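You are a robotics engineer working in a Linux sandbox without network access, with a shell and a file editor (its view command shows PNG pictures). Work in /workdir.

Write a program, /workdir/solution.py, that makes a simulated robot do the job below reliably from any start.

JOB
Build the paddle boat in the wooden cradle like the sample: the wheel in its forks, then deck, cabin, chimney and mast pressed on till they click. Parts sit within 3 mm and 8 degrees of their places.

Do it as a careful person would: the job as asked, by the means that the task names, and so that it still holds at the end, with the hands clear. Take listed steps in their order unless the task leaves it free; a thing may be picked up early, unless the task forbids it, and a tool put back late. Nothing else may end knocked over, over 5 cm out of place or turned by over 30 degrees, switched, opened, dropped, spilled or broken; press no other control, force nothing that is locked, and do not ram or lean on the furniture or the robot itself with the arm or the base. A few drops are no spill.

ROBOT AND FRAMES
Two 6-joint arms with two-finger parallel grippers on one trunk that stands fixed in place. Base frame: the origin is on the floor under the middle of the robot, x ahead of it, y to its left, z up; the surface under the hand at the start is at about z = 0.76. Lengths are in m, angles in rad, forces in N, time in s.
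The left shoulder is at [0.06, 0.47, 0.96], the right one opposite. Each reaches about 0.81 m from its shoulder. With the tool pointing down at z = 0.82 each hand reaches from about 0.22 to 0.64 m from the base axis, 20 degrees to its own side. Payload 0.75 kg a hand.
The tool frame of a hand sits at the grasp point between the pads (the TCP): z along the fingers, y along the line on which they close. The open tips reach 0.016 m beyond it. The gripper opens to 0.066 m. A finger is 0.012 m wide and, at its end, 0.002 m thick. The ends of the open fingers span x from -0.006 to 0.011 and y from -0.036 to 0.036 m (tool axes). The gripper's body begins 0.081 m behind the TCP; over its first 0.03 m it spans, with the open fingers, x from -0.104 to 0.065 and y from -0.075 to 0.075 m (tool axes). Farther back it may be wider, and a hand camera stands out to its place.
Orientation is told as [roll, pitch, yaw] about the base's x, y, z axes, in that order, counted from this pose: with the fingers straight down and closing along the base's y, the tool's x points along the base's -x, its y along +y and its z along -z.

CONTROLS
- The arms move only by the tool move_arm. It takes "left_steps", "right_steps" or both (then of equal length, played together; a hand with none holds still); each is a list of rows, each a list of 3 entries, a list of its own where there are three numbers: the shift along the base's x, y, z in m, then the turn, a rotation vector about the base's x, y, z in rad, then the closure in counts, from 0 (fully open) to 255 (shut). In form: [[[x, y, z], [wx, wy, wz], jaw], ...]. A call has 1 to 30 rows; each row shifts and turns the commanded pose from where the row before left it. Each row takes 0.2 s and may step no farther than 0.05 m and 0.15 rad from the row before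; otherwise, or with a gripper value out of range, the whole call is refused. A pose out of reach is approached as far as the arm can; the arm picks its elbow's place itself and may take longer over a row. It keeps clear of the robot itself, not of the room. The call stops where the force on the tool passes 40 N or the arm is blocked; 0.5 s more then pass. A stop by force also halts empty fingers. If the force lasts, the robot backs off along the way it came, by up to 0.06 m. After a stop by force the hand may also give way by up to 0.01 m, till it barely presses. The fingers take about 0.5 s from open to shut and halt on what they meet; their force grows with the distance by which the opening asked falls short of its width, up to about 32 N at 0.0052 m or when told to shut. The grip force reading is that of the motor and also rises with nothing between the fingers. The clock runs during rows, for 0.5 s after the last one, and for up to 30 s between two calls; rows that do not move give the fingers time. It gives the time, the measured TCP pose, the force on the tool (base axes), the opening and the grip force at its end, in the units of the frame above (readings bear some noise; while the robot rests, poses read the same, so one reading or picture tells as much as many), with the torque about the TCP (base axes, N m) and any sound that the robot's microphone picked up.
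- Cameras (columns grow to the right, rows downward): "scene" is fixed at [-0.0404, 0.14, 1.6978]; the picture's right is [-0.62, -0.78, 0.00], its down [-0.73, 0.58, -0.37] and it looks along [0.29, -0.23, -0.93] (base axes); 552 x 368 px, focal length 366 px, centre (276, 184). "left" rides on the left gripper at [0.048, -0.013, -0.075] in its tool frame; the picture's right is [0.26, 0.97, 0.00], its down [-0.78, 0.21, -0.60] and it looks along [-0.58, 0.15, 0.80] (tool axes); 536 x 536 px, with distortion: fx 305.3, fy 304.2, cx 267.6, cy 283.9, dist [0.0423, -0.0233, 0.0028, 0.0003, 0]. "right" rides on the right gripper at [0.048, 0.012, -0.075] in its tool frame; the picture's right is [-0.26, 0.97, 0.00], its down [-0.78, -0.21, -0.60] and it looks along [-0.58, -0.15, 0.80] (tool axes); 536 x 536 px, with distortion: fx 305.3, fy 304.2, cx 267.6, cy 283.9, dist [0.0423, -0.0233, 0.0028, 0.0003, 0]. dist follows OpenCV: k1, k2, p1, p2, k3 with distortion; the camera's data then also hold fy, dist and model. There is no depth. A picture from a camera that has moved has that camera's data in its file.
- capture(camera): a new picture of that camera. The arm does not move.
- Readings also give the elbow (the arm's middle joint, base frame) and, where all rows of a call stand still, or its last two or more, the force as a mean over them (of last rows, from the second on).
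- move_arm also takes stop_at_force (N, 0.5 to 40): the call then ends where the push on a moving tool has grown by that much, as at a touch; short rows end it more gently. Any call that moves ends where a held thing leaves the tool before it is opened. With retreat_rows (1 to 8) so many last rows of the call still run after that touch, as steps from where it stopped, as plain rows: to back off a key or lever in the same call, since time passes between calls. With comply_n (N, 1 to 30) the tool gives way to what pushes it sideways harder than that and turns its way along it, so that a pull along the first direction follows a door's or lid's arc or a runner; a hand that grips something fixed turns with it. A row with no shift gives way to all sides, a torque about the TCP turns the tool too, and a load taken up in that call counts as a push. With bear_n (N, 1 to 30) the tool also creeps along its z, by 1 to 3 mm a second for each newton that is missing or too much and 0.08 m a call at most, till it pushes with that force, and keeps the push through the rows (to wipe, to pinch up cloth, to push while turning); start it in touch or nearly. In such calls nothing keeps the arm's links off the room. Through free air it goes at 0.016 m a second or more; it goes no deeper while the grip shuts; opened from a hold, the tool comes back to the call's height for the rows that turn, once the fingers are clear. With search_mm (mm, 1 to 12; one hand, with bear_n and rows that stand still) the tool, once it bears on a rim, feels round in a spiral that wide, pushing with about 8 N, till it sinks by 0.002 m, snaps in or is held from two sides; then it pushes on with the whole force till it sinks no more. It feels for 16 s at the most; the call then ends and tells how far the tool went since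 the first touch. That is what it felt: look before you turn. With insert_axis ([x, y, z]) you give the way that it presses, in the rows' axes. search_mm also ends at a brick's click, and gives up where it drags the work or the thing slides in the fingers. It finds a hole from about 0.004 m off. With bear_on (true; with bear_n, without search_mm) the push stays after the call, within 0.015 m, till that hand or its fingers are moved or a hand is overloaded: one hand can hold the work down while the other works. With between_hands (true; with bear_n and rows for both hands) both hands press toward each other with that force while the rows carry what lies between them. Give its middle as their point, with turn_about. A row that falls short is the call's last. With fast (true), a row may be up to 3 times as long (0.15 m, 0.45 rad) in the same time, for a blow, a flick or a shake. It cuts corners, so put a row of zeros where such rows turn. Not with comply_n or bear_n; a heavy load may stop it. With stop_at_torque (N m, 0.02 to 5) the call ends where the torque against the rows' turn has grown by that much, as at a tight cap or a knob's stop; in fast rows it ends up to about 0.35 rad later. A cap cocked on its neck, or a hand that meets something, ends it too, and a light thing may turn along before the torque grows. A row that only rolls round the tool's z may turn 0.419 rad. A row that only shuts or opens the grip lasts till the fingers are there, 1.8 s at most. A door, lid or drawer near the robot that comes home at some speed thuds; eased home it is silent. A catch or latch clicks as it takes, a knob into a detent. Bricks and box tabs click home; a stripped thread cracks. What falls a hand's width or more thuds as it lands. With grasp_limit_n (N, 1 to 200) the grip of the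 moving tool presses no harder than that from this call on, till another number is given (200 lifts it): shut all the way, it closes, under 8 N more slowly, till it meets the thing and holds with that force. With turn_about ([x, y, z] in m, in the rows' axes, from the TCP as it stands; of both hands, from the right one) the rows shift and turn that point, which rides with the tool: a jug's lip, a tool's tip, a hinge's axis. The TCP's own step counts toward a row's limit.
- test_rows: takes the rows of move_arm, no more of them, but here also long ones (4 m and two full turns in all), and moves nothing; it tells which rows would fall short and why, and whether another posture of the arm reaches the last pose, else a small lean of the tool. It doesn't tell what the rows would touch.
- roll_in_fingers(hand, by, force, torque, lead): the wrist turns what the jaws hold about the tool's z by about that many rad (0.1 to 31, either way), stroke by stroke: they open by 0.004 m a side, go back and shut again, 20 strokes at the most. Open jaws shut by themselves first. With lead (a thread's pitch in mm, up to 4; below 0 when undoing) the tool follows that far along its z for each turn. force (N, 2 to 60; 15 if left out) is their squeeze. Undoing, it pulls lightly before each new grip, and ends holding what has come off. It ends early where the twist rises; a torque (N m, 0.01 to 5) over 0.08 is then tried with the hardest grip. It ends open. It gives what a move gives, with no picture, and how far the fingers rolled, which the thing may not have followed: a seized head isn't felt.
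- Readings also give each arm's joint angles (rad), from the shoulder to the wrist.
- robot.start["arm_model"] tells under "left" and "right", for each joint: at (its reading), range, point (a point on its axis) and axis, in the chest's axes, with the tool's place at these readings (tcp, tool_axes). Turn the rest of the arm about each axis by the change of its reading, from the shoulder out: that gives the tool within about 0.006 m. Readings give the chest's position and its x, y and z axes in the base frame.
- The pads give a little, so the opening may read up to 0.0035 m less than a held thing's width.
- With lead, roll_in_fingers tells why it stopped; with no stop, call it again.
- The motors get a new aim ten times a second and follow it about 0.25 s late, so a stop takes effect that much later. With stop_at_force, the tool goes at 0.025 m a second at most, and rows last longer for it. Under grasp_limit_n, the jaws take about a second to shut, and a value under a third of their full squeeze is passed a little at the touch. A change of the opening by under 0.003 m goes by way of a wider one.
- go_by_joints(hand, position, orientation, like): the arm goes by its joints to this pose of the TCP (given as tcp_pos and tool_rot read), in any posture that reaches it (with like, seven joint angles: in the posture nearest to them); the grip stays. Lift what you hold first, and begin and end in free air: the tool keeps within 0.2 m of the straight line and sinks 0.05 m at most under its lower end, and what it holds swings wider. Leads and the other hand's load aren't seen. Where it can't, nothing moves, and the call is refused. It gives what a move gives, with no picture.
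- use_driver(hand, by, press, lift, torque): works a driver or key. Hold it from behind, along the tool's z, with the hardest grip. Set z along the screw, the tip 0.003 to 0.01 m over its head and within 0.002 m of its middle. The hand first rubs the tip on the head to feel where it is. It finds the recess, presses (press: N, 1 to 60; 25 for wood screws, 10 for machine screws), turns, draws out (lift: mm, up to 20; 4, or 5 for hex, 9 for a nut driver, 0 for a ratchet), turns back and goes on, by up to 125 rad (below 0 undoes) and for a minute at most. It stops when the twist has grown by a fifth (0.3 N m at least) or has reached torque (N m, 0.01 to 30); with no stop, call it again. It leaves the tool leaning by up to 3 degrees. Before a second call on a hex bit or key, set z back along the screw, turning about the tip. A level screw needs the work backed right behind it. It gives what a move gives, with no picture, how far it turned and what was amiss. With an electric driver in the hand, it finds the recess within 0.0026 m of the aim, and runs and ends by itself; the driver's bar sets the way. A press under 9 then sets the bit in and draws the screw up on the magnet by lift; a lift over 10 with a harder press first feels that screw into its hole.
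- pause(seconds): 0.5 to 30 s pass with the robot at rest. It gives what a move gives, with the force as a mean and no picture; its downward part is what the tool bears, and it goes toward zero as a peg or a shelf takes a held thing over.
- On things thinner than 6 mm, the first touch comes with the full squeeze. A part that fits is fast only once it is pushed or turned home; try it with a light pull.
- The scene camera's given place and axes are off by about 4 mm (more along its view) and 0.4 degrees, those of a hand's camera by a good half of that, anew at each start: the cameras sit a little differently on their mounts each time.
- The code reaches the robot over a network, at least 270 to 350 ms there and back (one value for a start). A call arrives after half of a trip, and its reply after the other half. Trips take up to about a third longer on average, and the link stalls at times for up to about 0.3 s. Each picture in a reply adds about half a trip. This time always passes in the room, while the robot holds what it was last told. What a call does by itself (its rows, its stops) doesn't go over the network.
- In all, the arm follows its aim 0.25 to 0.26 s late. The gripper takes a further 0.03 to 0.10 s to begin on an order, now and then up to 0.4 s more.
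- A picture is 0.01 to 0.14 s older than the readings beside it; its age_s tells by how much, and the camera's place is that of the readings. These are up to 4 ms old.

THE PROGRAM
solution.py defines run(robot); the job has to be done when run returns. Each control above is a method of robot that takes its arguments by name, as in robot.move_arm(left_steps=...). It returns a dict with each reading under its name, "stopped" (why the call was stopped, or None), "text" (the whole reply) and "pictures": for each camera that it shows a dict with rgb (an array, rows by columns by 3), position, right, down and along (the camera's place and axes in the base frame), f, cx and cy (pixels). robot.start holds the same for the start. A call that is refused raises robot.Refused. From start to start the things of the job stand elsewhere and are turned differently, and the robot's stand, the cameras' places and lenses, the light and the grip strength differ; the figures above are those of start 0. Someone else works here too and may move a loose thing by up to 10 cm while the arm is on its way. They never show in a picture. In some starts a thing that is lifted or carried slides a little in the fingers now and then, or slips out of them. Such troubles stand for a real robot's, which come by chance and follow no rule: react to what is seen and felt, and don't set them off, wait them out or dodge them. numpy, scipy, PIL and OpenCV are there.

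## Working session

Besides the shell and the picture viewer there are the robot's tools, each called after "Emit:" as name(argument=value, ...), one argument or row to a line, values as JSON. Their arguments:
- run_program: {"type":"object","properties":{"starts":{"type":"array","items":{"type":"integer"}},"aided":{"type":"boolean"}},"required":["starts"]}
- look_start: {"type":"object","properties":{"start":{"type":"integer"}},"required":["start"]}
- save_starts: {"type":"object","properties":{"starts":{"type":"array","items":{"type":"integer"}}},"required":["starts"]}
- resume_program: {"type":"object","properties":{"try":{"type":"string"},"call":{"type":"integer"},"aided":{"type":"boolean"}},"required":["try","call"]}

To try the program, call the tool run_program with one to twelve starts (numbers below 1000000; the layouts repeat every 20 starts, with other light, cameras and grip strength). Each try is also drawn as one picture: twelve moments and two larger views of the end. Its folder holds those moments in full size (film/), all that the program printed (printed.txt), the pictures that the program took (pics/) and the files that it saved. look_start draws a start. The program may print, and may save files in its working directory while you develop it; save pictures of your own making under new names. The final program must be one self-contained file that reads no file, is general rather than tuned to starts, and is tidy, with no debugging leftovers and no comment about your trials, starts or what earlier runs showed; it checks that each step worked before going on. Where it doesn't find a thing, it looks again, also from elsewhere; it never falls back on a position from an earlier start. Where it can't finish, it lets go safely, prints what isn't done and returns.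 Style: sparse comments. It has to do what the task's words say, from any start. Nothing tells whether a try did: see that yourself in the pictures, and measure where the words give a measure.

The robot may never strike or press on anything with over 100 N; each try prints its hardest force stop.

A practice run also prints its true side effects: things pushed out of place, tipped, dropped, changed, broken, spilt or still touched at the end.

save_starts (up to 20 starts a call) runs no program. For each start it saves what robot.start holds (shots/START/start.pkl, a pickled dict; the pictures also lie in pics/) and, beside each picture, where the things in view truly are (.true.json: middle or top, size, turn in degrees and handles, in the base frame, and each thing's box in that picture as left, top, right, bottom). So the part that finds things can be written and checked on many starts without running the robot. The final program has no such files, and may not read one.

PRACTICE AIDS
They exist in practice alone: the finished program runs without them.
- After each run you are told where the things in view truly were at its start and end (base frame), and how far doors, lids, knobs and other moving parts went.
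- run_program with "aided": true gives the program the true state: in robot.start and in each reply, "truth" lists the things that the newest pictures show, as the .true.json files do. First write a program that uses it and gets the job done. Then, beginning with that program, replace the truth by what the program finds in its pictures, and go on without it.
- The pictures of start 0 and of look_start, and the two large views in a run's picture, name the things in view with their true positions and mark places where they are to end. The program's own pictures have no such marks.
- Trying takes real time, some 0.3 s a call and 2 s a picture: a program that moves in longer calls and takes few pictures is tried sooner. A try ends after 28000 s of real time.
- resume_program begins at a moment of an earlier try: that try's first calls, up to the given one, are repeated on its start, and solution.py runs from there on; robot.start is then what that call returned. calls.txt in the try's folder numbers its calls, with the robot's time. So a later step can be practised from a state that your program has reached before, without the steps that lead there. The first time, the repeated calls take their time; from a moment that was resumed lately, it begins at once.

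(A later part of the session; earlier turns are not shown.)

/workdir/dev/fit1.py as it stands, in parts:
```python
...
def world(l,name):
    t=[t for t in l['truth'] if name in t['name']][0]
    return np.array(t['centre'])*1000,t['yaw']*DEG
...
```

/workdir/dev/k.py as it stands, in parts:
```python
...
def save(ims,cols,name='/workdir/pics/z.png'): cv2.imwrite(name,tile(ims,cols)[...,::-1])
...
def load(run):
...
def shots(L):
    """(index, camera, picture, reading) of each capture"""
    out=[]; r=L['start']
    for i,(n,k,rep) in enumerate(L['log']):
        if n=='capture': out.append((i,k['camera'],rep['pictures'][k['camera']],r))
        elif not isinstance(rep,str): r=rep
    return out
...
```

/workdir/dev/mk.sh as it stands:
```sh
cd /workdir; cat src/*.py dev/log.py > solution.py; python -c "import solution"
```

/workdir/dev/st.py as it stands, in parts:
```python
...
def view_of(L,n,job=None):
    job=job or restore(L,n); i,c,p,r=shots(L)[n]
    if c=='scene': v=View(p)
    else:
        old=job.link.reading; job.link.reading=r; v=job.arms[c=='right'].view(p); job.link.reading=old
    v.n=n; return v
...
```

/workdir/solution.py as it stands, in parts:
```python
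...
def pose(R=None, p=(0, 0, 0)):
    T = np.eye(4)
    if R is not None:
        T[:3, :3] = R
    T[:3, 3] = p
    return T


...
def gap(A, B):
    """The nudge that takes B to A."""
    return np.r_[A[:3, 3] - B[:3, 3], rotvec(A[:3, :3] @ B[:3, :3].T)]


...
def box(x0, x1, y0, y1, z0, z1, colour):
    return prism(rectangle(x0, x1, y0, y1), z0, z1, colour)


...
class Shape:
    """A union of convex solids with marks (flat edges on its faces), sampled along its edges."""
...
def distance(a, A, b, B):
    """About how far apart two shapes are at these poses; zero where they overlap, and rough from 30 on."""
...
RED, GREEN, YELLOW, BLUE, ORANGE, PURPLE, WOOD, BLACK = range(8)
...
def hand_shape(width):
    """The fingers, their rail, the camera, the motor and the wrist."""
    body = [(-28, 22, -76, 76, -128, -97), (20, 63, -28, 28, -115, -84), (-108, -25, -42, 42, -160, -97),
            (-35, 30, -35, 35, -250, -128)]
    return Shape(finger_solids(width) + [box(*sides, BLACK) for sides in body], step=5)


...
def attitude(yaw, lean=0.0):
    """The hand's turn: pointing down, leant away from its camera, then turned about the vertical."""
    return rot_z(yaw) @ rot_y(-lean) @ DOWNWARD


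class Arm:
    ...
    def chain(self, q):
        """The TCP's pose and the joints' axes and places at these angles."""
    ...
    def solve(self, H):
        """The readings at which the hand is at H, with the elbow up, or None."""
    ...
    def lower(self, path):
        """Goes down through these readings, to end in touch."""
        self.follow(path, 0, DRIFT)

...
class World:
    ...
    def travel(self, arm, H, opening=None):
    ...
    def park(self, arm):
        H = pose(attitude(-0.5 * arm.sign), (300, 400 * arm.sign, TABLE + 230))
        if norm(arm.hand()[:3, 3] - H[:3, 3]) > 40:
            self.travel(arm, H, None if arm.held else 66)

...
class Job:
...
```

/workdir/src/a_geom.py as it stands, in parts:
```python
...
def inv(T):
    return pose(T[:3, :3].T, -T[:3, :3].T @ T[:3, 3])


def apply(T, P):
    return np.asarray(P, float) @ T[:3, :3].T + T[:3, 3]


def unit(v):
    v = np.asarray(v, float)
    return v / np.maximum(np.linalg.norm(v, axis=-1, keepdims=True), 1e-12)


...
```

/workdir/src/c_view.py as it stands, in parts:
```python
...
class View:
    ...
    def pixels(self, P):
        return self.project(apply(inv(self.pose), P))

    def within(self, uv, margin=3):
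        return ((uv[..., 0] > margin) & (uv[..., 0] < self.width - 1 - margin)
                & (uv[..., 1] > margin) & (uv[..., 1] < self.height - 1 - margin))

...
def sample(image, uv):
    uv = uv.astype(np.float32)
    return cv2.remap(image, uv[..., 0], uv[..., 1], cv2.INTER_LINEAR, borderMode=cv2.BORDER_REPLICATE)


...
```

View /workdir/runs/048_start5009/film.png

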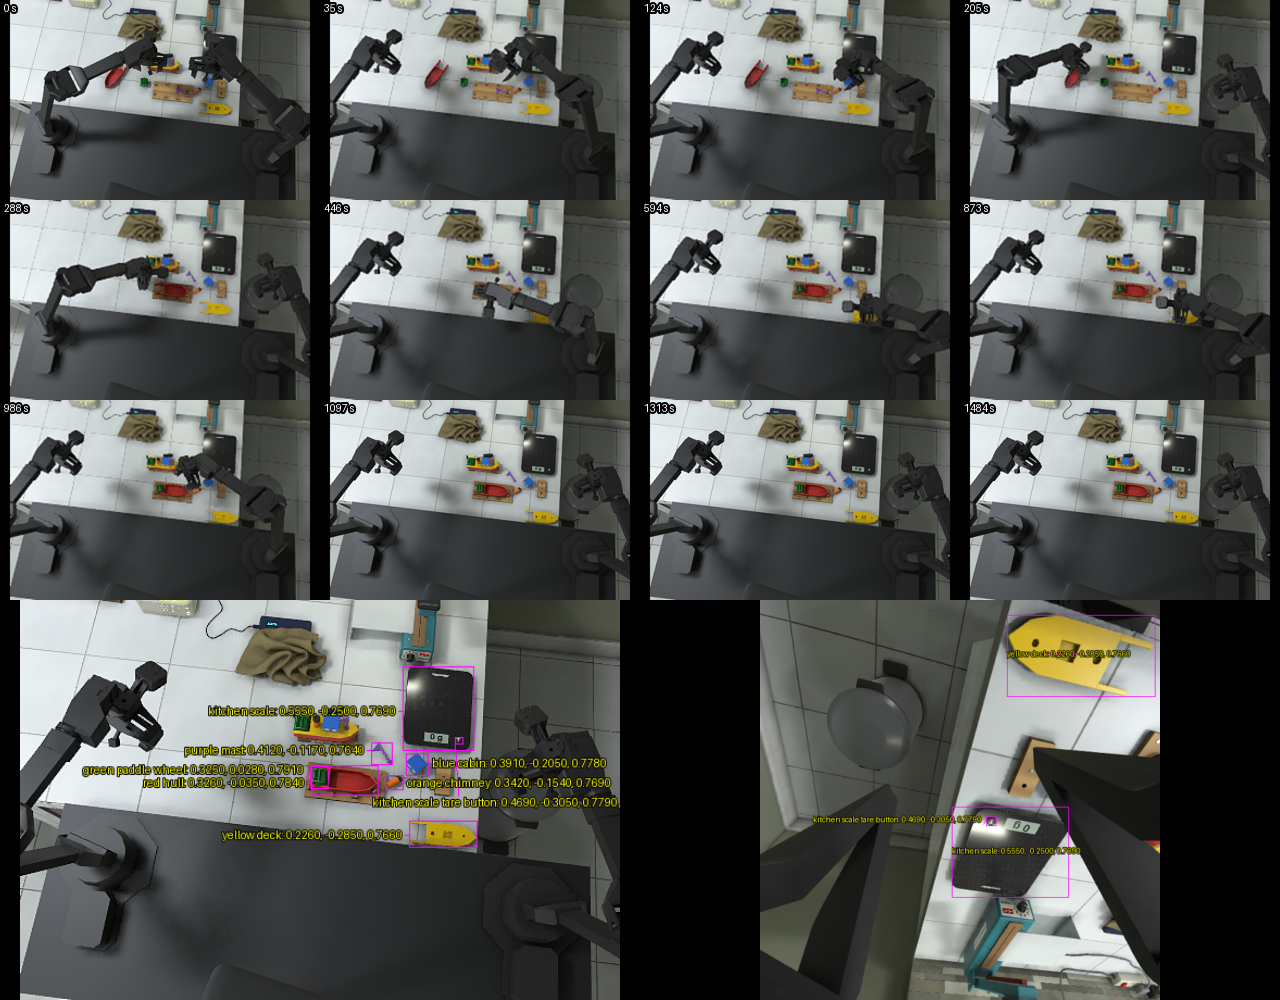

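```bash
cd /workdir; cp solution.py keep/final048.py; sh dev/mk.sh; ls runs/048_start5009/film; ls runs/048_start5009/pics | wc -l; cat dev/st.py
```

```text
00_0s.png
01_35s.png
02_124s.png
03_205s.png
04_288s.png
05_446s.png
06_594s.png
07_873s.png
08_986s.png
09_1097s.png
10_1313s.png
11_1484s.png
414
"""python st.py RUN "range(a,b)" size cols [full]: draws the fits that the run itself made"""
from k import *
def restore(L,n=None,state=None):
    s=state or next(x for x in L['notes'] if x['kind']=='state' and x['n']==n)
    job=Job(Still(L)); W=job.world; W.table=s['table']; W.uncluttered=s.get('uncluttered',None if W.table is None else np.full(W.table.shape,30.))
    job.link.reading=next((r for name,_,r in L['log'][:s['at']][::-1] if name!='capture' and not isinstance(r,str)),L['start'])
    for t in W.things:
        t.pose,stay,t.in_place=s['things'][t.name]
        if stay: t.stay=Stay(t.pose,firmness(.5,.3)); W.stays.append(t.stay)
    if s['boat'] is not None: W.grow_boat(s['boat']); W.boat.in_place=not s.get('adrift')
    for a in W.arms:
        for k_,v in s['arms'][a.side].items(): setattr(a,k_,v)
        a.held=next((p for p in W.parts if p.name==a.held),None)
    return job
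def view_of(L,n,job=None):
    job=job or restore(L,n); i,c,p,r=shots(L)[n]
    if c=='scene': v=View(p)
    else:
        old=job.link.reading; job.link.reading=r; v=job.arms[c=='right'].view(p); job.link.reading=old
    v.n=n; return v
PARTS=make_parts(); _B={}
SH={p.name:p.shape for p in PARTS}; SH.update(cradle=cradle_shape(),rack=rack_shape(),sample=sample_shape(PARTS))
def shape_of(name,f):
    if name!='boat': return SH.get(name)
    key=tuple(f['boat_parts'])
    if key not in _B: _B[key]=joined([(p.shape,p.home) for p in PARTS if p.colours[0] in key])
    return _B[key]
def others_of(f): return [(shape_of(n,f),S) for n,S in f['others'] if n]
def fits(L,**k): return [f for f in L['notes'] if f['kind']=='fit' and f['name'] and all(f[a]==b for a,b in k.items())]
def show(L,pics,size=300,cols=5,full=False,only=None):
    ims=[]
    for n in pics:
        if n>=len(shots(L)): break
        last={}; v=view_of(L,n)
        for f in fits(L):
            for m,P in f['views']:
                if m==n and (only is None or f['name'] in only):
                    o=last.get(f['name'])
                    if not o or f['caller']!=o[0]['caller'] or f['share']>=o[0]['share']: last[f['name']]=(f,P)
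        lines=[]
        for f,P in last.values():
            v.pose=P; lines.append(Fit.outline(v,shape_of(f['name'],f),f['pose'],others_of(f)).match(2.5))
        ims.append(draw_lines(v,lines,size,text=f'{n} '+' '.join(f"{k_[:3]} {f['share']:.2f}/{f['count']}" for k_,(f,_) in last.items()),box=(0,0,v.width,v.height) if full or not last else None))
    save(ims,cols)
if __name__=='__main__':
    a=sys.argv; show(load(a[1]),eval('list('+a[2]+')'),int(a[3]),int(a[4]),'full' in a,[x for x in a[5:] if x!='full'] or None)
```

Emit:
run_program(
  starts=[5009,5008,5003,5001],
)

```text
start 5009: the program ran to its end; ended at 795 s after 343 calls; force stops 0; side effects: none; picture: runs/049_start5009/film.png
truly, at the start (base frame, m): red hull middle [0.374, 0.258, 0.774], turned 154.0 degrees; green paddle wheel middle [0.353, 0.109, 0.779], turned -86.0 degrees; yellow deck middle [0.265, -0.251, 0.766], turned -90.0 degrees; blue cabin middle [0.391, -0.205, 0.778], turned 46.0 degrees; orange chimney middle [0.342, -0.154, 0.769], turned -140.0 degrees; purple mast middle [0.322, -0.081, 0.774], turned 162.0 degrees; glued sample boat middle [0.452, 0.026, 0.817], turned -90.0 degrees; marker pen middle [0.505, 0.05, 0.769], turned -78.0 degrees; olive towel middle [0.645, 0.149, 0.781]; kitchen scale middle [0.555, -0.25, 0.769], turned -90.0 degrees; sealer timer middle [0.677, -0.167, 0.79], turned to -51.4 degrees (shut -120.0, open 120.0)
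truly, at the end (base frame, m): red hull middle [0.325, -0.036, 0.784], turned -90.0 degrees; green paddle wheel middle [0.325, 0.026, 0.791], turned -90.0 degrees; yellow deck middle [0.325, -0.036, 0.798], turned -90.0 degrees; blue cabin middle [0.325, -0.047, 0.816], turned 90.0 degrees; orange chimney middle [0.325, -0.011, 0.82], turned 63.0 degrees; purple mast middle [0.325, -0.075, 0.831], turned 91.0 degrees; kitchen scale tare button middle [0.469, -0.305, 0.779], slid to -0.0 (shut 0.0, open 0.002); kitchen scale middle [0.555, -0.25, 0.769], turned -90.0 degrees
truly, parts that move: sealer timer turns from -120 (shut) to 120 (open) degrees: -51.4 at the start, -51.4 to -51.4 on the way, -51.4 at the end; kitchen scale tare button slides from 0 (shut) to 2 (open) mm: -0 at the start, -0 to -0 on the way, -0 at the end; sealer arm turns from -20 (shut) to 0 (open) degrees: -20 at the start, -20 to -20 on the way, -20 at the end; second stock drawer slides from 0 (shut) to 475 (open) mm: 0 at the start, 0 to 0 on the way, 0 at the end
The boat is built.
calls 343 pictures 104 real 788 cpu 113

start 5008: the program ran to its end; ended at 651 s after 281 calls; force stops 0; side effects: none; picture: runs/049_start5008/film.png
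truly, at the start (base frame, m): red hull middle [0.462, 0.225, 0.774], turned -179.0 degrees; green paddle wheel middle [0.377, 0.148, 0.779], turned -85.0 degrees; yellow deck middle [0.259, -0.205, 0.766], turned -93.0 degrees; blue cabin middle [0.403, -0.073, 0.778], turned 151.0 degrees; orange chimney middle [0.46, -0.062, 0.782], turned 66.0 degrees; purple mast middle [0.36, -0.127, 0.764], turned 119.0 degrees; glued sample boat middle [0.452, 0.076, 0.817], turned -90.0 degrees; marker pen middle [0.505, 0.1, 0.769], turned -78.0 degrees; kitchen scale tare button middle [0.469, -0.255, 0.779], slid to -0.0 (shut 0.0, open 0.002)
truly, at the end (base frame, m): red hull middle [0.326, 0.015, 0.784], turned -90.0 degrees; green paddle wheel middle [0.326, 0.078, 0.791], turned -90.0 degrees; yellow deck middle [0.326, 0.015, 0.798], turned -90.0 degrees; blue cabin middle [0.326, 0.005, 0.816], turned -90.0 degrees; orange chimney middle [0.326, 0.041, 0.82], turned 105.0 degrees; purple mast middle [0.326, -0.023, 0.831], turned 89.0 degrees; kitchen scale tare button middle [0.469, -0.255, 0.779], slid to -0.0 (shut 0.0, open 0.002); kitchen scale middle [0.555, -0.2, 0.769], turned -90.0 degrees; glued sample boat middle [0.452, 0.076, 0.817], turned -90.0 degrees; marker pen middle [0.505, 0.1, 0.769], turned -78.0 degrees
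truly, parts that move: kitchen scale tare button slides from 0 (shut) to 2 (open) mm: -0 at the start, -0 to -0 on the way, -0 at the end; sealer timer turns from -120 (shut) to 120 (open) degrees: -51.4 at the start, -51.4 to -51.4 on the way, -51.4 at the end; sealer arm turns from -20 (shut) to 0 (open) degrees: -20 at the start, -20 to -20 on the way, -20 at the end
The boat is built.
calls 281 pictures 88 real 618 cpu 84

start 5003: the program ran to its end; ended at 756 s after 327 calls; force stops 0; side effects: none; picture: runs/049_start5003/film.png
truly, at the start (base frame, m): red hull middle [0.369, 0.31, 0.774], turned 168.0 degrees; green paddle wheel middle [0.32, 0.146, 0.779], turned -71.0 degrees; yellow deck middle [0.285, -0.199, 0.766], turned -90.0 degrees; blue cabin middle [0.399, -0.274, 0.778], turned 35.0 degrees; orange chimney middle [0.369, 0.055, 0.792], turned -83.0 degrees; purple mast middle [0.428, -0.016, 0.77], turned 0.0 degrees; glued sample boat middle [0.502, 0.076, 0.817], turned -90.0 degrees; kitchen scale tare button middle [0.519, -0.255, 0.779], slid to -0.0 (shut 0.0, open 0.002); kitchen scale middle [0.605, -0.2, 0.769], turned -90.0 degrees; marker pen middle [0.555, 0.1, 0.769], turned -78.0 degrees
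truly, at the end (base frame, m): red hull middle [0.375, 0.014, 0.784], turned -90.0 degrees; green paddle wheel middle [0.376, 0.077, 0.791], turned -90.0 degrees; yellow deck middle [0.375, 0.014, 0.798], turned -90.0 degrees; blue cabin middle [0.375, 0.003, 0.816], turned 91.0 degrees; orange chimney middle [0.374, 0.039, 0.82], turned -25.0 degrees; purple mast middle [0.375, -0.025, 0.831], turned 91.0 degrees; kitchen scale tare button middle [0.519, -0.255, 0.779], slid to -0.0 (shut 0.0, open 0.002); kitchen scale middle [0.605, -0.2, 0.769], turned -90.0 degrees; glued sample boat middle [0.502, 0.076, 0.817], turned -90.0 degrees
truly, parts that move: kitchen scale tare button slides from 0 (shut) to 2 (open) mm: -0 at the start, -0 to -0 on the way, -0 at the end; sealer timer turns from -120 (shut) to 120 (open) degrees: -51.4 at the start, -51.4 to -51.4 on the way, -51.4 at the end; tool cupboard door turns from 0 (shut) to 108 (open) degrees: 0 at the start, 0 to 0 on the way, 0 at the end; top stock drawer slides from 0 (shut) to 475 (open) mm: 0 at the start, 0 to 0 on the way, 0 at the end; second stock drawer slides from 0 (shut) to 475 (open) mm: 0 at the start, 0 to 0 on the way, 0 at the end; sealer arm turns from -20 (shut) to 0 (open) degrees: -20 at the start, -20 to -20 on the way, -20 at the end
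The boat is built.
calls 327 pictures 101 real 738 cpu 113

start 5001: the program ran to its end; ended at 646 s after 284 calls; force stops 0; side effects: none; picture: runs/049_start5001/film.png
truly, at the start (base frame, m): red hull middle [0.393, 0.327, 0.774], turned -9.0 degrees; green paddle wheel middle [0.471, 0.204, 0.779], turned -105.0 degrees; yellow deck middle [0.415, -0.221, 0.766], turned 169.0 degrees; blue cabin middle [0.471, -0.087, 0.778], turned -14.0 degrees; orange chimney middle [0.582, -0.024, 0.782], turned -106.0 degrees; purple mast middle [0.438, 0.009, 0.774], turned -126.0 degrees; glued sample boat middle [0.552, 0.126, 0.817], turned -90.0 degrees; kitchen scale tare button middle [0.569, -0.205, 0.779], slid to -0.0 (shut 0.0, open 0.002); marker pen middle [0.605, 0.15, 0.769], turned -78.0 degrees; kitchen scale middle [0.655, -0.15, 0.769], turned -90.0 degrees
truly, at the end (base frame, m): red hull middle [0.425, 0.063, 0.784], turned -90.0 degrees; green paddle wheel middle [0.424, 0.127, 0.791], turned -89.0 degrees; yellow deck middle [0.425, 0.063, 0.798], turned -90.0 degrees; blue cabin middle [0.425, 0.053, 0.816], turned 90.0 degrees; orange chimney middle [0.425, 0.089, 0.82], turned -85.0 degrees; purple mast middle [0.425, 0.025, 0.831], turned 86.0 degrees; kitchen scale tare button middle [0.569, -0.205, 0.779], slid to -0.0 (shut 0.0, open 0.002); glued sample boat middle [0.552, 0.126, 0.817], turned -90.0 degrees
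truly, parts that move: kitchen scale tare button slides from 0 (shut) to 2 (open) mm: -0 at the start, -0 to -0 on the way, -0 at the end; sealer timer turns from -120 (shut) to 120 (open) degrees: -51.4 at the start, -51.4 to -51.4 on the way, -51.4 at the end; sealer arm turns from -20 (shut) to 0 (open) degrees: -20 at the start, -20 to -20 on the way, -20 at the end
The boat is built.
calls 284 pictures 95 real 624 cpu 102
```

```bash
cd /workdir; ls runs/048_start5009/pics | sed -n '1,12p'; sed -n '1,3p' runs/048_start5009/calls.txt; grep -n capture runs/048_start5009/calls.txt | awk '{printf "%d:%s(%s) ", NR, $1, $2}' | cut -c1-2500; python - <<'E'
import pickle
s=pickle.load(open('/workdir/runs/049_start5009/log.pkl','rb'))['start']
print(s['text'][:1500]); print(s.keys())
E
```

```text
000_left.json
000_left.png
000_right.json
000_right.png
000_scene.json
000_scene.png
004_scene.json
004_scene.png
007_left.json
007_left.png
009_left.json
009_left.png
1 4.2 s move_arm
2 7.2 s move_arm
3 7.6 s capture
1:3:3(7.6) 2:5:5(13.1) 3:7:7(16.6) 4:10:10(23.0) 5:12:12(26.2) 6:14:14(30.0) 7:16:16(35.1) 8:19:19(44.4) 9:21:21(48.8) 10:23:23(54.9) 11:26:26(67.2) 12:28:28(73.3) 13:30:30(77.8) 14:32:32(84.1) 15:34:34(88.5) 16:37:37(119.4) 17:39:39(124.6) 18:41:41(147.8) 19:43:43(150.1) 20:49:49(160.3) 21:51:51(164.0) 22:59:59(180.9) 23:61:61(186.1) 24:63:63(194.2) 25:65:65(196.6) 26:71:71(206.7) 27:73:73(212.7) 28:75:75(215.1) 29:77:77(217.9) 30:81:81(224.2) 31:84:84(229.1) 32:87:87(236.6) 33:88:88(237.2) 34:92:92(244.3) 35:93:93(245.0) 36:98:98(257.5) 37:100:100(262.7) 38:102:102(266.8) 39:104:104(273.5) 40:106:106(277.4) 41:108:108(279.8) 42:114:114(290.0) 43:116:116(293.1) 44:121:121(302.4) 45:125:125(310.6) 46:127:127(316.7) 47:130:130(325.0) 48:132:132(329.1) 49:134:134(333.6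) 50:136:136(336.1) 51:138:138(340.8) 52:140:140(345.2) 53:142:142(349.0) 54:144:144(355.2) 55:146:146(358.9) 56:148:148(362.8) 57:150:150(367.0) 58:152:152(372.1) 59:154:154(374.3) 60:168:168(397.1) 61:170:170(401.6) 62:172:172(405.6) 63:174:174(411.8) 64:176:176(416.4) 65:178:178(418.3) 66:194:194(446.6) 67:196:196(451.0) 68:199:199(458.6) 69:201:201(461.9) 70:204:204(468.3) 71:206:206(471.4) 72:208:208(475.7) 73:210:210(484.9) 74:212:212(490.2) 75:214:214(500.2) 76:216:216(506.2) 77:219:219(514.8) 78:221:221(519.9) 79:223:223(524.1) 80:225:225(527.9) 81:227:227(532.8) 82:229:229(534.7) 83:245:245(562.7) 84:247:247(567.1) 85:249:249(571.4) 86:251:251(577.6) 87:253:253(584.6) 88:255:255(586.5) 89:272:272(616.3) 90:274:274(621.0) 91:277:277(628.4) 92:279:279(631.8) 93:282:282(638.1) 94:284:284(641.3) 95:286:286(645.5) 96:288:288(655.1) 97:290:290(660.2) 98:292:292(668.6) 99:294:294(674.6) 100:297:297(685.4) 101:299:299(690.4) 102:301:301(694.8) 103:303:303(698.5) 104:306:306(708.9) 105:308:308(714.0) 106:310:310(718.4) 107:312:312(722.2) 108:314:314(730.3) 109:316:316(732.3) 110:330:330(755.6) 111:332:332(760.0) 112:335:335(767.7) 113:337:337(770.9) 114:340:340(777.4) 115:342:342(780.6) 116:344:344(784.6) 117:346:346(794.2) 118:348:348(799.2) 119:350:350(808.3) 120:352:352(814.4) 121:355:355(824.6) 122:357:357(829.6) 123:359:359(833.9) 124:361:361(837.8) 125:363:363(844.3) 126:365:365(846.2) 127:383:383(877.7) 128:385:385(882.1) 129:387:387(886.3) 130:389:389(892.4) 131:391:391(900.5) 132:393:393(906.6) 133:395:395(910.9) 134:398:398(918.7) 135:400:400(922.1) 136:403:403(928.4) 137:405:405(931.6) 138:407:407(935.7) 139:409:409(948.3) 140:411:411(953.7) 141:413:413(967.2) 142:415:415(973.2) 143:
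t: 0.0
left_tcp_pos: [0.3463, 0.0737, 0.9758]
left_tool_rot: [0.012, 0.007, -0.002]
left_force: [1.8, -1.3, 0.5]
left_ft_torque: [-0.01, 0.03, 0.0]
left_gripper_width: 0.0662
left_gripper_force: 0.0
left_joint angles: [0.946, 0.485, 0.0, 1.159, 0.0, 1.511, 0.942]
left_elbow: [0.1734, 0.3134, 1.197]
right_tcp_pos: [0.32, -0.1523, 1.0425]
right_tool_rot: [-0.01, 0.007, 0.002]
right_force: [0.0, -1.4, 0.0]
right_ft_torque: [0.05, -0.01, 0.0]
right_gripper_width: 0.0659
right_gripper_force: 0.1
right_joint angles: [0.887, 0.183, 0.0, 1.395, -0.002, 1.578, 0.883]
right_elbow: [0.1311, -0.3796, 1.2438]
chest position: [0.0001, -0.0002, 0.96]
chest axes: [[1.0, -0.0002, 0.0], [0.0002, 1.0, 0.0], [0.0, 0.0, 1.0]]
dict_keys(['stopped', 'text', 't', 'left_tcp_pos', 'left_tool_rot', 'left_force', 'left_ft_torque', 'left_gripper_width', 'left_gripper_force', 'left_joint angles', 'left_elbow', 'right_tcp_pos', 'right_tool_rot', 'right_force', 'right_ft_torque', 'right_gripper_width', 'right_gripper_force', 'right_joint angles', 'right_elbow', 'chest position', 'chest axes', 'pictures', 'arm_model'])
```

View /workdir/runs/048_start5009/film/07_873s.png

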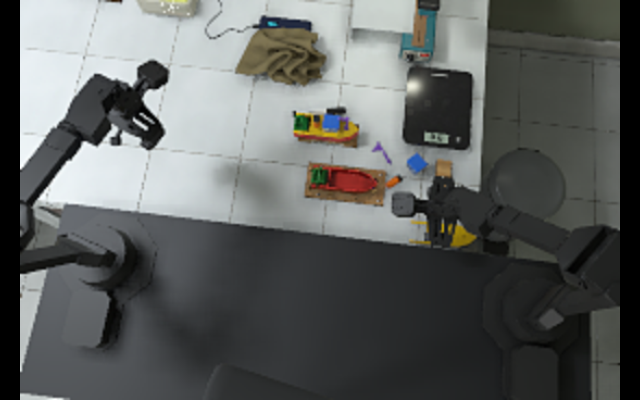

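```bash
cd /workdir; ls runs/048_start5009/pics/*.png | awk -F/ '{printf "%s ", $NF}' | cut -c1-1500; python - <<'E'
import cv2,glob,numpy as np,json
fs=sorted(glob.glob('/workdir/runs/048_start5009/pics/*_right.png'))
fs=[f for f in fs if 128<=int(f.split('/')[-1][:3])<=180][:12]
ims=[]
for f in fs:
    im=cv2.imread(f); im=cv2.resize((255*(im/255.)**0.7).astype(np.uint8),(400,400)); cv2.putText(im,f.split('/')[-1],(5,15),0,.5,(0,255,255)); ims.append(im)
while len(ims)%4: ims.append(ims[0]*0)
cv2.imwrite('/workdir/pics/z.png',np.vstack([np.hstack(ims[i:i+4]) for i in range(0,len(ims),4)]))
print(open(fs[0][:-3]+'json').read())
E
```

```text
000_left.png 000_right.png 000_scene.png 004_scene.png 007_left.png 009_left.png 013_right.png 016_right.png 018_right.png 021_right.png 025_right.png 028_right.png 031_right.png 035_left.png 038_left.png 040_left.png 043_left.png 045_left.png 049_right.png 052_right.png 055_right.png 057_right.png 064_right.png 066_right.png 076_left.png 078_left.png 081_left.png 083_left.png 090_left.png 092_left.png 094_left.png 097_left.png 101_left.png 104_left.png 108_right.png 109_left.png 114_right.png 115_left.png 121_left.png 123_left.png 125_left.png 128_left.png 130_left.png 132_left.png 139_left.png 141_left.png 146_left.png 151_left.png 153_left.png 157_right.png 159_right.png 161_right.png 163_right.png 165_right.png 168_right.png 170_right.png 172_right.png 174_scene.png 176_right.png 178_right.png 180_right.png 182_right.png 197_right.png 200_right.png 202_right.png 204_right.png 206_right.png 208_right.png 226_right.png 228_right.png 231_left.png 233_left.png 236_right.png 239_right.png 241_scene.png 243_right.png 245_right.png 247_right.png 250_right.png 253_right.png 255_right.png 257_right.png 259_right.png 261_right.png 264_right.png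 281_right.png 283_right.png 285_right.png 287_right.png 289_right.png 291_right.png 309_right.png 311_right.png 315_left.png 317_left.png 320_right.png 322_right.png 324_scene.png 326_right.png 328_right.png 330_right.png 332_right.png 336_right.png 338_right.png 340_right.png 342_right.png 345_right.png 347_right.png 350_right.png 352_right
{"position": [0.2713, -0.2362, 0.9577], "right": [-0.5328, 0.8322, -0.1534], "down": [0.7567, 0.5496, 0.3539], "along": [0.3789, 0.0726, -0.9227], "f": 305.3, "cx": 267.6, "cy": 283.9, "fy": 304.2, "dist": [0.0423, -0.0233, 0.0028, 0.0003, 0], "model": "radial", "age_s": 0.089}
```

View /workdir/pics/z.png

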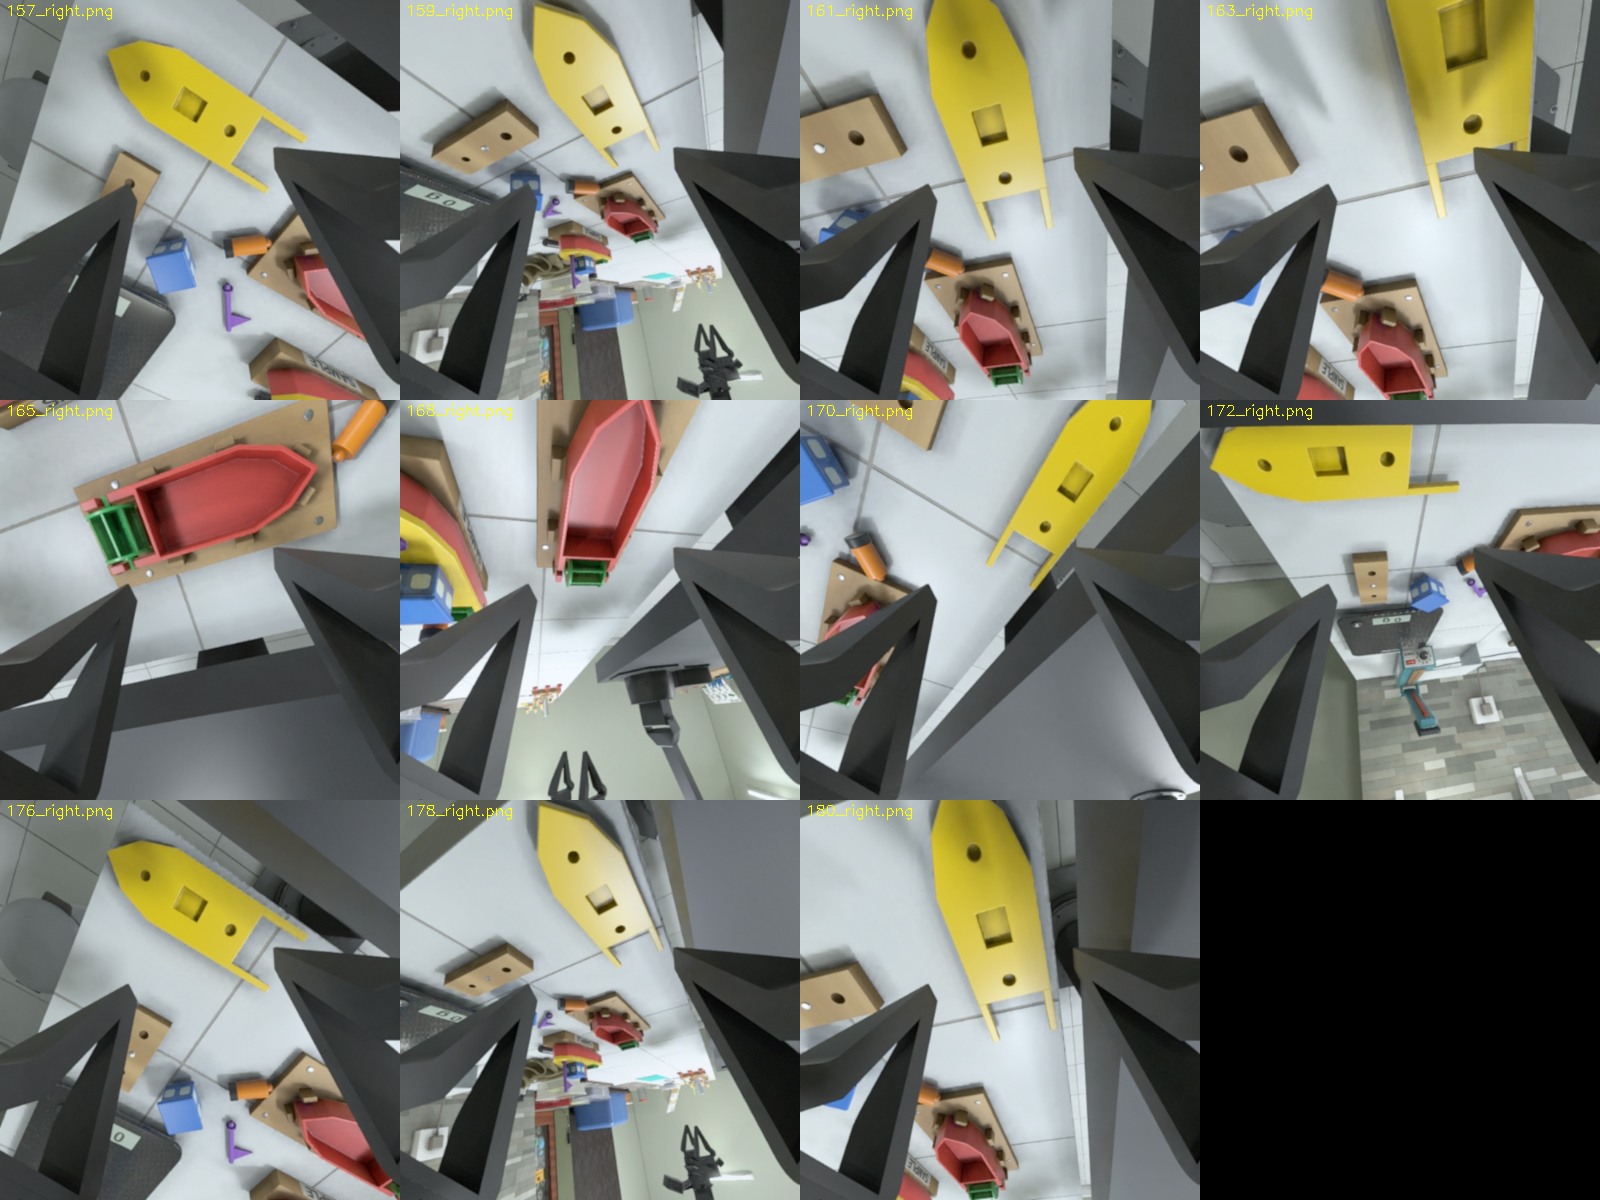

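```bash
cd /workdir/dev; cat k.py | head -60; sed -n 1,110p ../src/c_view.py
```

```text
import glob,os,pickle,json,sys,time
for _f in sorted(glob.glob(os.environ.get('SRC','/workdir/src')+'/*.py')):
    exec(compile(open(_f).read(),_f,'exec'))
sys.path.insert(0,'/workdir/dev')
from zoom import tile
np.set_printoptions(precision=1,suppress=True,linewidth=200)
def draw(view,items,size=None,s=3,pad=15,box=None,others=(),text=None):
    lines=[Fit.outline(view,shape,T,list(others)+[o for o in items if o[0] is not shape]).match(2.5) for shape,T in items]
    return draw_lines(view,lines,size,s,pad,box,text)
def draw_lines(view,lines,size=None,s=3,pad=15,box=None,text=None):
    uv=np.concatenate([l.uv for l in lines]+[np.zeros((0,2))])
    if not len(uv): uv=np.array([[100.,100],[400,300]])
    lo=np.maximum(uv.min(0)-pad,0).astype(int); hi=np.minimum(uv.max(0)+pad,[view.width,view.height]).astype(int)
    if box is not None: lo,hi=np.array(box[:2]),np.array(box[2:])
    if size: s=size/max(hi-lo)
    im=cv2.resize(np.ascontiguousarray(view.raw[lo[1]:hi[1],lo[0]:hi[0]]),None,fx=s,fy=s,interpolation=cv2.INTER_CUBIC)
    for line in lines:
      for u,r,w,o in zip(line.uv,line.rim,line.weight,line.offset):
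        q=(u-lo+.5)*s-.5; good=w>0.1 and abs(o)<1.2
        col=((0,255,255) if r else (255,255,255)) if good else ((255,0,255) if r else (0,0,0))
        cv2.circle(im,(int(q[0]*4),int(q[1]*4)),4 if s>1.5 else 2,col,-1,cv2.LINE_AA,2)
    if text: cv2.putText(im,text,(3,12),0,0.42,(0,0,0),3); cv2.putText(im,text,(3,12),0,0.42,(255,255,0),1)
    return im
def save(ims,cols,name='/workdir/pics/z.png'): cv2.imwrite(name,tile(ims,cols)[...,::-1])
def start(n): return pickle.load(open(f'/workdir/shots/{n}/start.pkl','rb'))
def truth(n):
    T={}
    for c in('scene','left','right'):
        for t in json.load(open(f'/workdir/shots/{n}/pics/000_{c}.true.json'))['things']: T[t['name'].split()[-1]]=t
    return T
def load(run):
    d=(glob.glob(f'/workdir/runs/{run}')+glob.glob(f'/workdir/runs/{run}*'))[0]; L=pickle.load(open(d+'/log.pkl','rb')); L['dir']=d
    files=[f for f in sorted(glob.glob(d+'/pics/*.png'),key=lambda f:int(os.path.basename(f).split('_')[0])) if not os.path.basename(f).startswith('000')]
    caps=[(k['camera'],r) for n,k,r in L['log'] if n=='capture']
    if len(files)>len(caps): files=[f for f in files if True][len(files)-len(caps):] if all(c in f for f,(c,_) in zip(files[len(files)-len(caps):],caps)) else files[:len(caps)]
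    for f,(c,r) in zip(files,caps):
        assert c in f
        r['pictures'][c]['rgb']=np.ascontiguousarray(cv2.imread(f)[...,::-1])
    return L
def shots(L):
    """(index, camera, picture, reading) of each capture"""
    out=[]; r=L['start']
    for i,(n,k,rep) in enumerate(L['log']):
        if n=='capture': out.append((i,k['camera'],rep['pictures'][k['camera']],r))
        elif not isinstance(rep,str): r=rep
    return out
class Still:
    def __init__(s,L): s.start=L['start']
def residuals(W,thing=None):
    for st in W.stays:
        if thing is not None and st is not thing.stay: continue
        for arm,q,seen,w in st.sights:
            C=arm.hand(q)@arm.mount; r=gap(C@seen,st.pose); A=both_ways(C)
            print('  ',arm.side[0],np.round(r[:3],2),np.round(r[3:]/DEG,2),'chi2 %.1f'%(r@A@w@A.T@r))
np.set_printoptions(precision=2)
LOG=[]
def dbg(*a):
    a=[x for x in a if x is not None]
    if a and os.environ.get('DBG'): print(*[round(float(x),2) if isinstance(x,(float,np.floating)) else x for x in a])
def mmdeg(g): return np.round(g/[1,1,1,DEG,DEG,DEG],1)


# ---------------------------------------------------------------- pictures

SWELL = 0.15


def ramp(x, lo, hi):
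    return np.clip((x - lo) / (hi - lo), 0, 1)


class View:
    """One picture with its camera."""

    def __init__(self, picture):
        self.f = np.array([picture["f"], picture.get("fy", picture["f"])], float)
        self.centre = np.array([picture["cx"], picture["cy"]], float)
        self.dist = np.array(picture.get("dist", np.zeros(5)), float)
        axes = np.array([picture["right"], picture["down"], picture["along"]], float).T
        u, _, vt = np.linalg.svd(axes)
        self.pose = pose(u @ vt, 1000 * np.array(picture["position"], float))
        self.raw = np.asarray(picture["rgb"])[..., :3]
        self.height, self.width = self.raw.shape[:2]
        rgb, burnt = self.balanced(self.raw.astype(np.float32)), self.raw > 251
        self.smooth = cv2.GaussianBlur(np.where(burnt, rgb.max(2, keepdims=True), rgb), (0, 0), 0.7)
        self.hsv = cv2.cvtColor(self.smooth / 255, cv2.COLOR_RGB2HSV)
        self.hsv[..., 1] *= 1 + 0.6 * burnt.sum(2)
        self.maps = {}
        self.blind = np.zeros((self.height, self.width), np.uint8)

    @staticmethod
    def balanced(rgb):
        """The picture with its brightest greys made one and the same light grey."""
        few = rgb[::4, ::4].reshape(-1, 3)
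        top, low = few.max(1), few.min(1)
        pale = few[(top - low < 0.25 * top) & (top < 254) & (top > 75)]
        if len(pale) < 200:
            return rgb
        white = np.median(pale[pale.sum(1) >= np.median(pale.sum(1))], 0)
        return rgb * (200 / white).astype(np.float32)

    def likeness(self, colour):
        """How much each pixel looks like this colour, from 0 to 1."""
        if colour not in self.maps:
            h, s, v = self.hsv[..., 0], self.hsv[..., 1], self.hsv[..., 2]
            if colour == BLACK:
                out = ramp(-v, -0.43, -0.33) * ramp(-s * v, -0.09, -0.05)
            else:
                hue, below, above, sat = HUES[colour]
                d = (h - 10 * (np.minimum(s, 1) - 0.5) - hue + 180) % 360 - 180
                out = (ramp(d, -below - 3, -below + 3) * ramp(-d, -above - 3, -above + 3)
                       * ramp(s, sat - 0.08, sat + 0.08) * ramp(s * v, 0.035, 0.07))
            self.maps[colour] = out.astype(np.float32)
        return self.maps[colour]

    def project(self, P):
        """Pixels of points given in the camera's frame."""
        z = np.maximum(P[..., 2], 1.0)
        x, y = np.clip(P[..., 0] / z, -1.6, 1.6), np.clip(P[..., 1] / z, -1.6, 1.6)
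        k1, k2, p1, p2 = self.dist[:4]
        r2 = x * x + y * y
        near = np.minimum(r2, 2.0)
        k = 1 + k1 * near + k2 * near * near
        return np.stack([x * k + 2 * p1 * x * y + p2 * (r2 + 2 * x * x),
                         y * k + p1 * (r2 + 2 * y * y) + 2 * p2 * x * y], -1) * self.f + self.centre

    def rays(self, pixels):
        K = np.array([[self.f[0], 0, self.centre[0]], [0, self.f[1], self.centre[1]], [0, 0, 1]])
        xy = cv2.undistortPoints(np.asarray(pixels, float).reshape(-1, 1, 2), K, self.dist).reshape(-1, 2)
        return np.c_[xy, np.ones(len(xy))]

    def on_level(self, pixels, z):
        """Where the pixels' rays meet the level z."""
        d = self.rays(pixels) @ self.pose[:3, :3].T
        return self.pose[:3, 3] + d * ((z - self.pose[2, 3]) / np.minimum(d[:, 2], -1e-3))[:, None]

    def pixels(self, P):
        return self.project(apply(inv(self.pose), P))

    def within(self, uv, margin=3):
        return ((uv[..., 0] > margin) & (uv[..., 0] < self.width - 1 - margin)
                & (uv[..., 1] > margin) & (uv[..., 1] < self.height - 1 - margin))

    def paint(self, solids, T, corner=(0, 0), size=None, scale=1.0):
        """Draws solids at the pose T: each pixel holds the colour's number plus one."""
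        out = np.zeros(size or (self.height, self.width), np.uint8)
        P = apply(inv(self.pose) @ T, np.concatenate([s.corners for s in solids]))
        uv = np.round(((self.project(P) + 0.5 - corner) * scale - 0.5) * 8).astype(np.int32)
        ends = np.cumsum([0] + [len(s.corners) for s in solids])
        depth = np.add.reduceat(P[:, 2], ends[:-1]) / np.diff(ends)
        for k in np.argsort(-depth):
            if depth[k] > 0:
                cv2.fillConvexPoly(out, cv2.convexHull(uv[ends[k]:ends[k + 1]]), solids[k].colour + 1, shift=3)
        return out

    def pixels_per_mm(self, point):
        return self.f[0] / max(apply(inv(self.pose), point)[2], 20.0)


def grown(mask, r):
    r = max(int(round(r)), 1)
    return cv2.dilate((mask > 0).astype(np.uint8), cv2.getStructuringElement(cv2.MORPH_ELLIPSE, (2 * r + 1,) * 2))


def sample(image, uv):
    uv = uv.astype(np.float32)
    return cv2.remap(image, uv[..., 0], uv[..., 1], cv2.INTER_LINEAR, borderMode=cv2.BORDER_REPLICATE)


class Outline:
```

```bash
cd /workdir/dev; cat > t21.py <<'E'
from st import *
xs=np.arange(120,240,1.0); zs=np.arange(740,880,1.0); ys=np.arange(-450,451,15.0)
ims=[]
for run in sys.argv[1:]:
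    L=load(run); S=np.zeros((len(zs),len(xs))); N=S+20
    for n,(i,c,p,r) in enumerate(shots(L)):
        if c=='scene' or n<16 or n%2: continue
        v=view_of(L,n); g=cv2.GaussianBlur(np.log(v.raw.mean(2).astype(np.float32)+8),(0,0),1.0)
        P=np.stack(np.meshgrid(zs,xs,ys,indexing='ij'),-1)[...,[1,2,0]].reshape(len(zs)*len(xs),len(ys),3)
        uv=v.pixels(P); d=unit(v.pixels(P+[0,2,0])-uv); nrm=np.stack([-d[...,1],d[...,0]],-1)
        C=apply(inv(v.pose),P)
        ok=v.within(uv,4)&(C[...,2]>30)&(C[...,2]<450)&(sample(v.blind,uv)==0)
        e=np.minimum(np.abs(sample(g,uv+nrm)-sample(g,uv-nrm)),0.2)*ok
        S+=e.sum(1).reshape(S.shape); N+=ok.sum(1).reshape(S.shape)
    M=S/N; D=cv2.dilate(M,np.ones((9,9)))
    pk=sorted([(round(M[a,b],3),xs[b],zs[a]) for a,b in zip(*np.nonzero(M==D))],reverse=True)[:6]
    print(run,[(float(a),float(b),float(c)) for a,b,c in pk])
    ims.append(cv2.resize(cv2.cvtColor((255*M[::-1]/M.max()).astype(np.uint8),cv2.COLOR_GRAY2RGB),None,fx=3,fy=3))
save(ims,3)
E
python t21.py 049_start5009 049_start5008 049_start5003 049_start5001 044_start4199 044_start4156
```

```text
049_start5009 [(0.181, 183.0, 771.0), (0.138, 184.0, 836.0), (0.116, 197.0, 759.0), (0.079, 166.0, 742.0), (0.077, 210.0, 792.0), (0.074, 122.0, 804.0)]
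049_start5008 [(0.127, 180.0, 770.0), (0.088, 120.0, 804.0), (0.087, 197.0, 761.0), (0.083, 180.0, 835.0), (0.082, 170.0, 830.0), (0.077, 207.0, 789.0)]
049_start5003 [(0.152, 181.0, 772.0), (0.134, 181.0, 835.0), (0.097, 239.0, 752.0), (0.084, 205.0, 848.0), (0.083, 231.0, 861.0), (0.082, 223.0, 857.0)]
049_start5001 [(0.104, 179.0, 774.0), (0.087, 184.0, 840.0), (0.086, 165.0, 760.0), (0.075, 191.0, 842.0), (0.066, 211.0, 792.0), (0.066, 201.0, 797.0)]
044_start4199 [(0.159, 182.0, 773.0), (0.148, 215.0, 845.0), (0.133, 167.0, 740.0), (0.131, 169.0, 745.0), (0.127, 176.0, 760.0), (0.123, 190.0, 791.0)]
044_start4156 [(0.165, 178.0, 768.0), (0.138, 177.0, 832.0), (0.125, 154.0, 748.0), (0.081, 209.0, 850.0), (0.08, 154.0, 819.0), (0.079, 161.0, 823.0)]
```

View /workdir/pics/z.png

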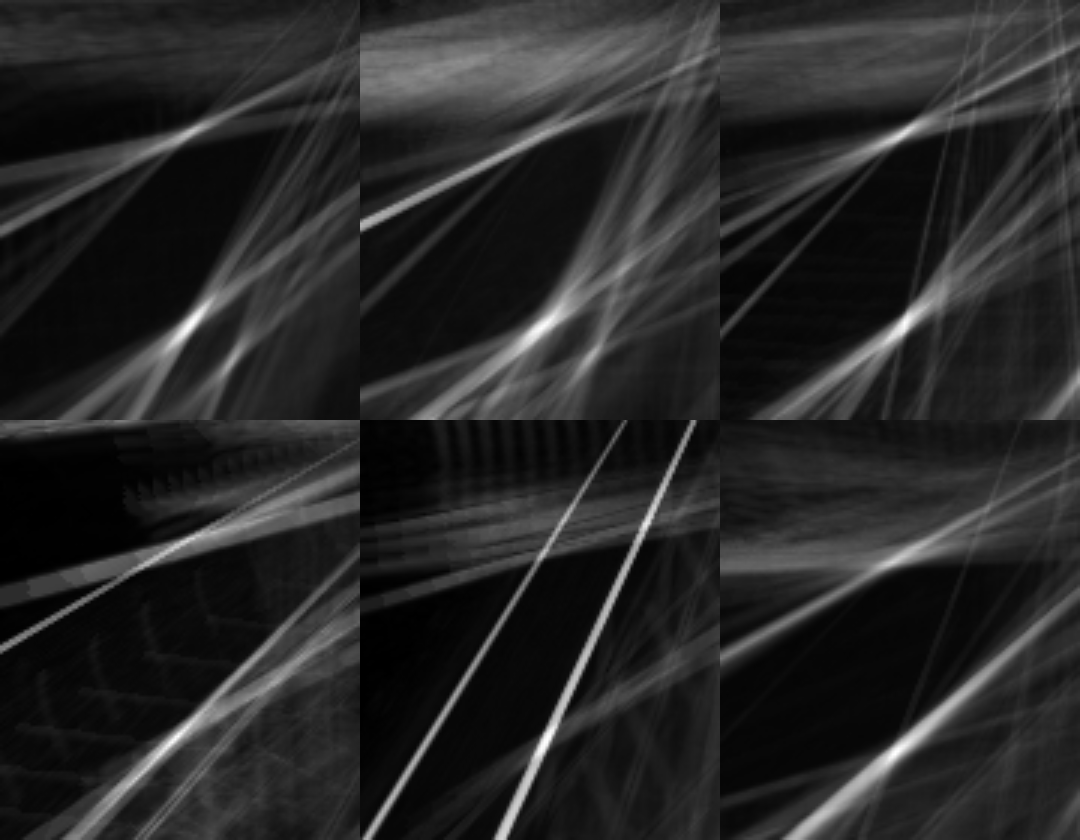

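```bash
cd /workdir; sh dev/mk.sh; cat >> solution.py <<'E'

def _probe(robot):
    job = Job(robot); world = job.world
    for arm in job.arms[::-1]:
        world.park(arm)
    arm = job.arms[1]
    def ask(H):
        T = H @ inv(arm.tool); here = arm.chain(arm.aim)[0]
        step = gap(T, here)
        r = robot.test_rows(right_steps=[[(step[:3] / 1000).tolist(), step[3:].tolist(), arm.jaw]])
        return r
    first = True
    for name, R, jaw in (("close x", attitude(np.pi / 2), 66), ("close y cam far", attitude(np.pi), 0), ("close y cam near", attitude(0), 0), ("close x shut", attitude(np.pi / 2), 0)):
        H = pose(R, (310, -250, 900))
        if arm.solve(H) is None: print(name, 'unreachable'); continue
        world.travel(arm, H, jaw)
        for z in (765, 800, 830):
            out = []
            for x in range(280, 190, -5):
                H = pose(R, (x, -250, z))
                r = ask(H)
                if first: print({k: v for k, v in r.items()}); first = False
                plate = Shape([box(-200, 181, -700, 700, 771, 835, BLACK)], step=8)
                t = r['text']
                out.append((x, round(distance(hand_shape(jaw), H, plate, np.eye(4)), 1), t[:150]))
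                if 'short' in t and 'no row' not in t.lower() and 'none' not in t.lower() and len(out) > 1 and out[-1][2] != out[0][2]: break
            print(name, z, out[0], out[-2][:2], out[-1])
_run = _probe
E
```

```text
(no output)
```

Emit:
resume_program(
  try="049_start5009",
  call=0,
)

```text
refused: call: 1 to 343 in that try
```

Emit:
resume_program(
  try="049_start5009",
  call=2,
)

```text
start 5009: the program ran to its end; ended at 8 s after 0 calls; force stops 0; side effects: none; picture: runs/050_start5009/film.png
truly, at the start (base frame, m): red hull middle [0.374, 0.258, 0.774], turned 154.0 degrees; green paddle wheel middle [0.353, 0.109, 0.779], turned -86.0 degrees; yellow deck middle [0.265, -0.251, 0.766], turned -90.0 degrees; blue cabin middle [0.391, -0.205, 0.778], turned 46.0 degrees; orange chimney middle [0.342, -0.154, 0.769], turned -140.0 degrees; purple mast middle [0.322, -0.081, 0.774], turned 162.0 degrees; glued sample boat middle [0.452, 0.026, 0.817], turned -90.0 degrees; marker pen middle [0.505, 0.05, 0.769], turned -78.0 degrees; olive towel middle [0.645, 0.149, 0.781]; kitchen scale middle [0.555, -0.25, 0.769], turned -90.0 degrees; sealer timer middle [0.677, -0.167, 0.79], turned to -51.4 degrees (shut -120.0, open 120.0)
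truly, at the end (base frame, m): red hull middle [0.374, 0.258, 0.774], turned 154.0 degrees; green paddle wheel middle [0.353, 0.109, 0.779], turned -86.0 degrees; yellow deck middle [0.265, -0.251, 0.766], turned -90.0 degrees; blue cabin middle [0.391, -0.205, 0.778], turned 46.0 degrees; orange chimney middle [0.342, -0.154, 0.769], turned -140.0 degrees; purple mast middle [0.322, -0.081, 0.774], turned 162.0 degrees; kitchen scale tare button middle [0.469, -0.305, 0.779], slid to -0.0 (shut 0.0, open 0.002); kitchen scale middle [0.555, -0.25, 0.769], turned -90.0 degrees
truly, parts that move: sealer timer turns from -120 (shut) to 120 (open) degrees: -51.4 at the start, -51.4 to -51.4 on the way, -51.4 at the end; kitchen scale tare button slides from 0 (shut) to 2 (open) mm: -0 at the start, -0 to -0 on the way, -0 at the end
Traceback (most recent call last):
  File "solution.py", line 2655, in run
    rec = Recorder(robot); _run(rec)
                           ~~~~^^^^^
  File "solution.py", line 2728, in _probe
    job = Job(robot); world = job.world
  File "solution.py", line 2666, in _job_init
    _ji(self, robot); _JOB.append(self)
    ~~~^^^^^^^^^^^^^
  File "solution.py", line 2014, in __init__
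    self.arms = [Arm(self.link, side) for side in ("left", "right")]
                 ~~~^^^^^^^^^^^^^^^^^
  File "solution.py", line 944, in __init__
    self.camera = inv(self.tcp_read()) @ View(start["pictures"][side]).pose
                                              ~~~~~~~~~~~~~~~~~^^^^^^
KeyError: 'left'
calls 0 pictures 0 real 0 cpu 1
```

```bash
cd /workdir; ls runs | tail -2
```

```text
049_start5009
050_start5009
```

```bash
cd /workdir; python - <<'E'
s=open('solution.py').read()
s=s.replace("    job = Job(robot); world = job.world\n    for arm in job.arms[::-1]:","    L = _pickle.load(open('/workdir/runs/049_start5009/log.pkl', 'rb'))\n    now, robot.start = robot.start, L['start']\n    job = Job(robot); job.link.reading = now; world = job.world\n    for a in job.arms: a.aim = a.q\n    for arm in job.arms[::-1]:")
open('solution.py','w').write(s)
E
cp solution.py dev/probe_sol.py
```

```text
(no output)
```

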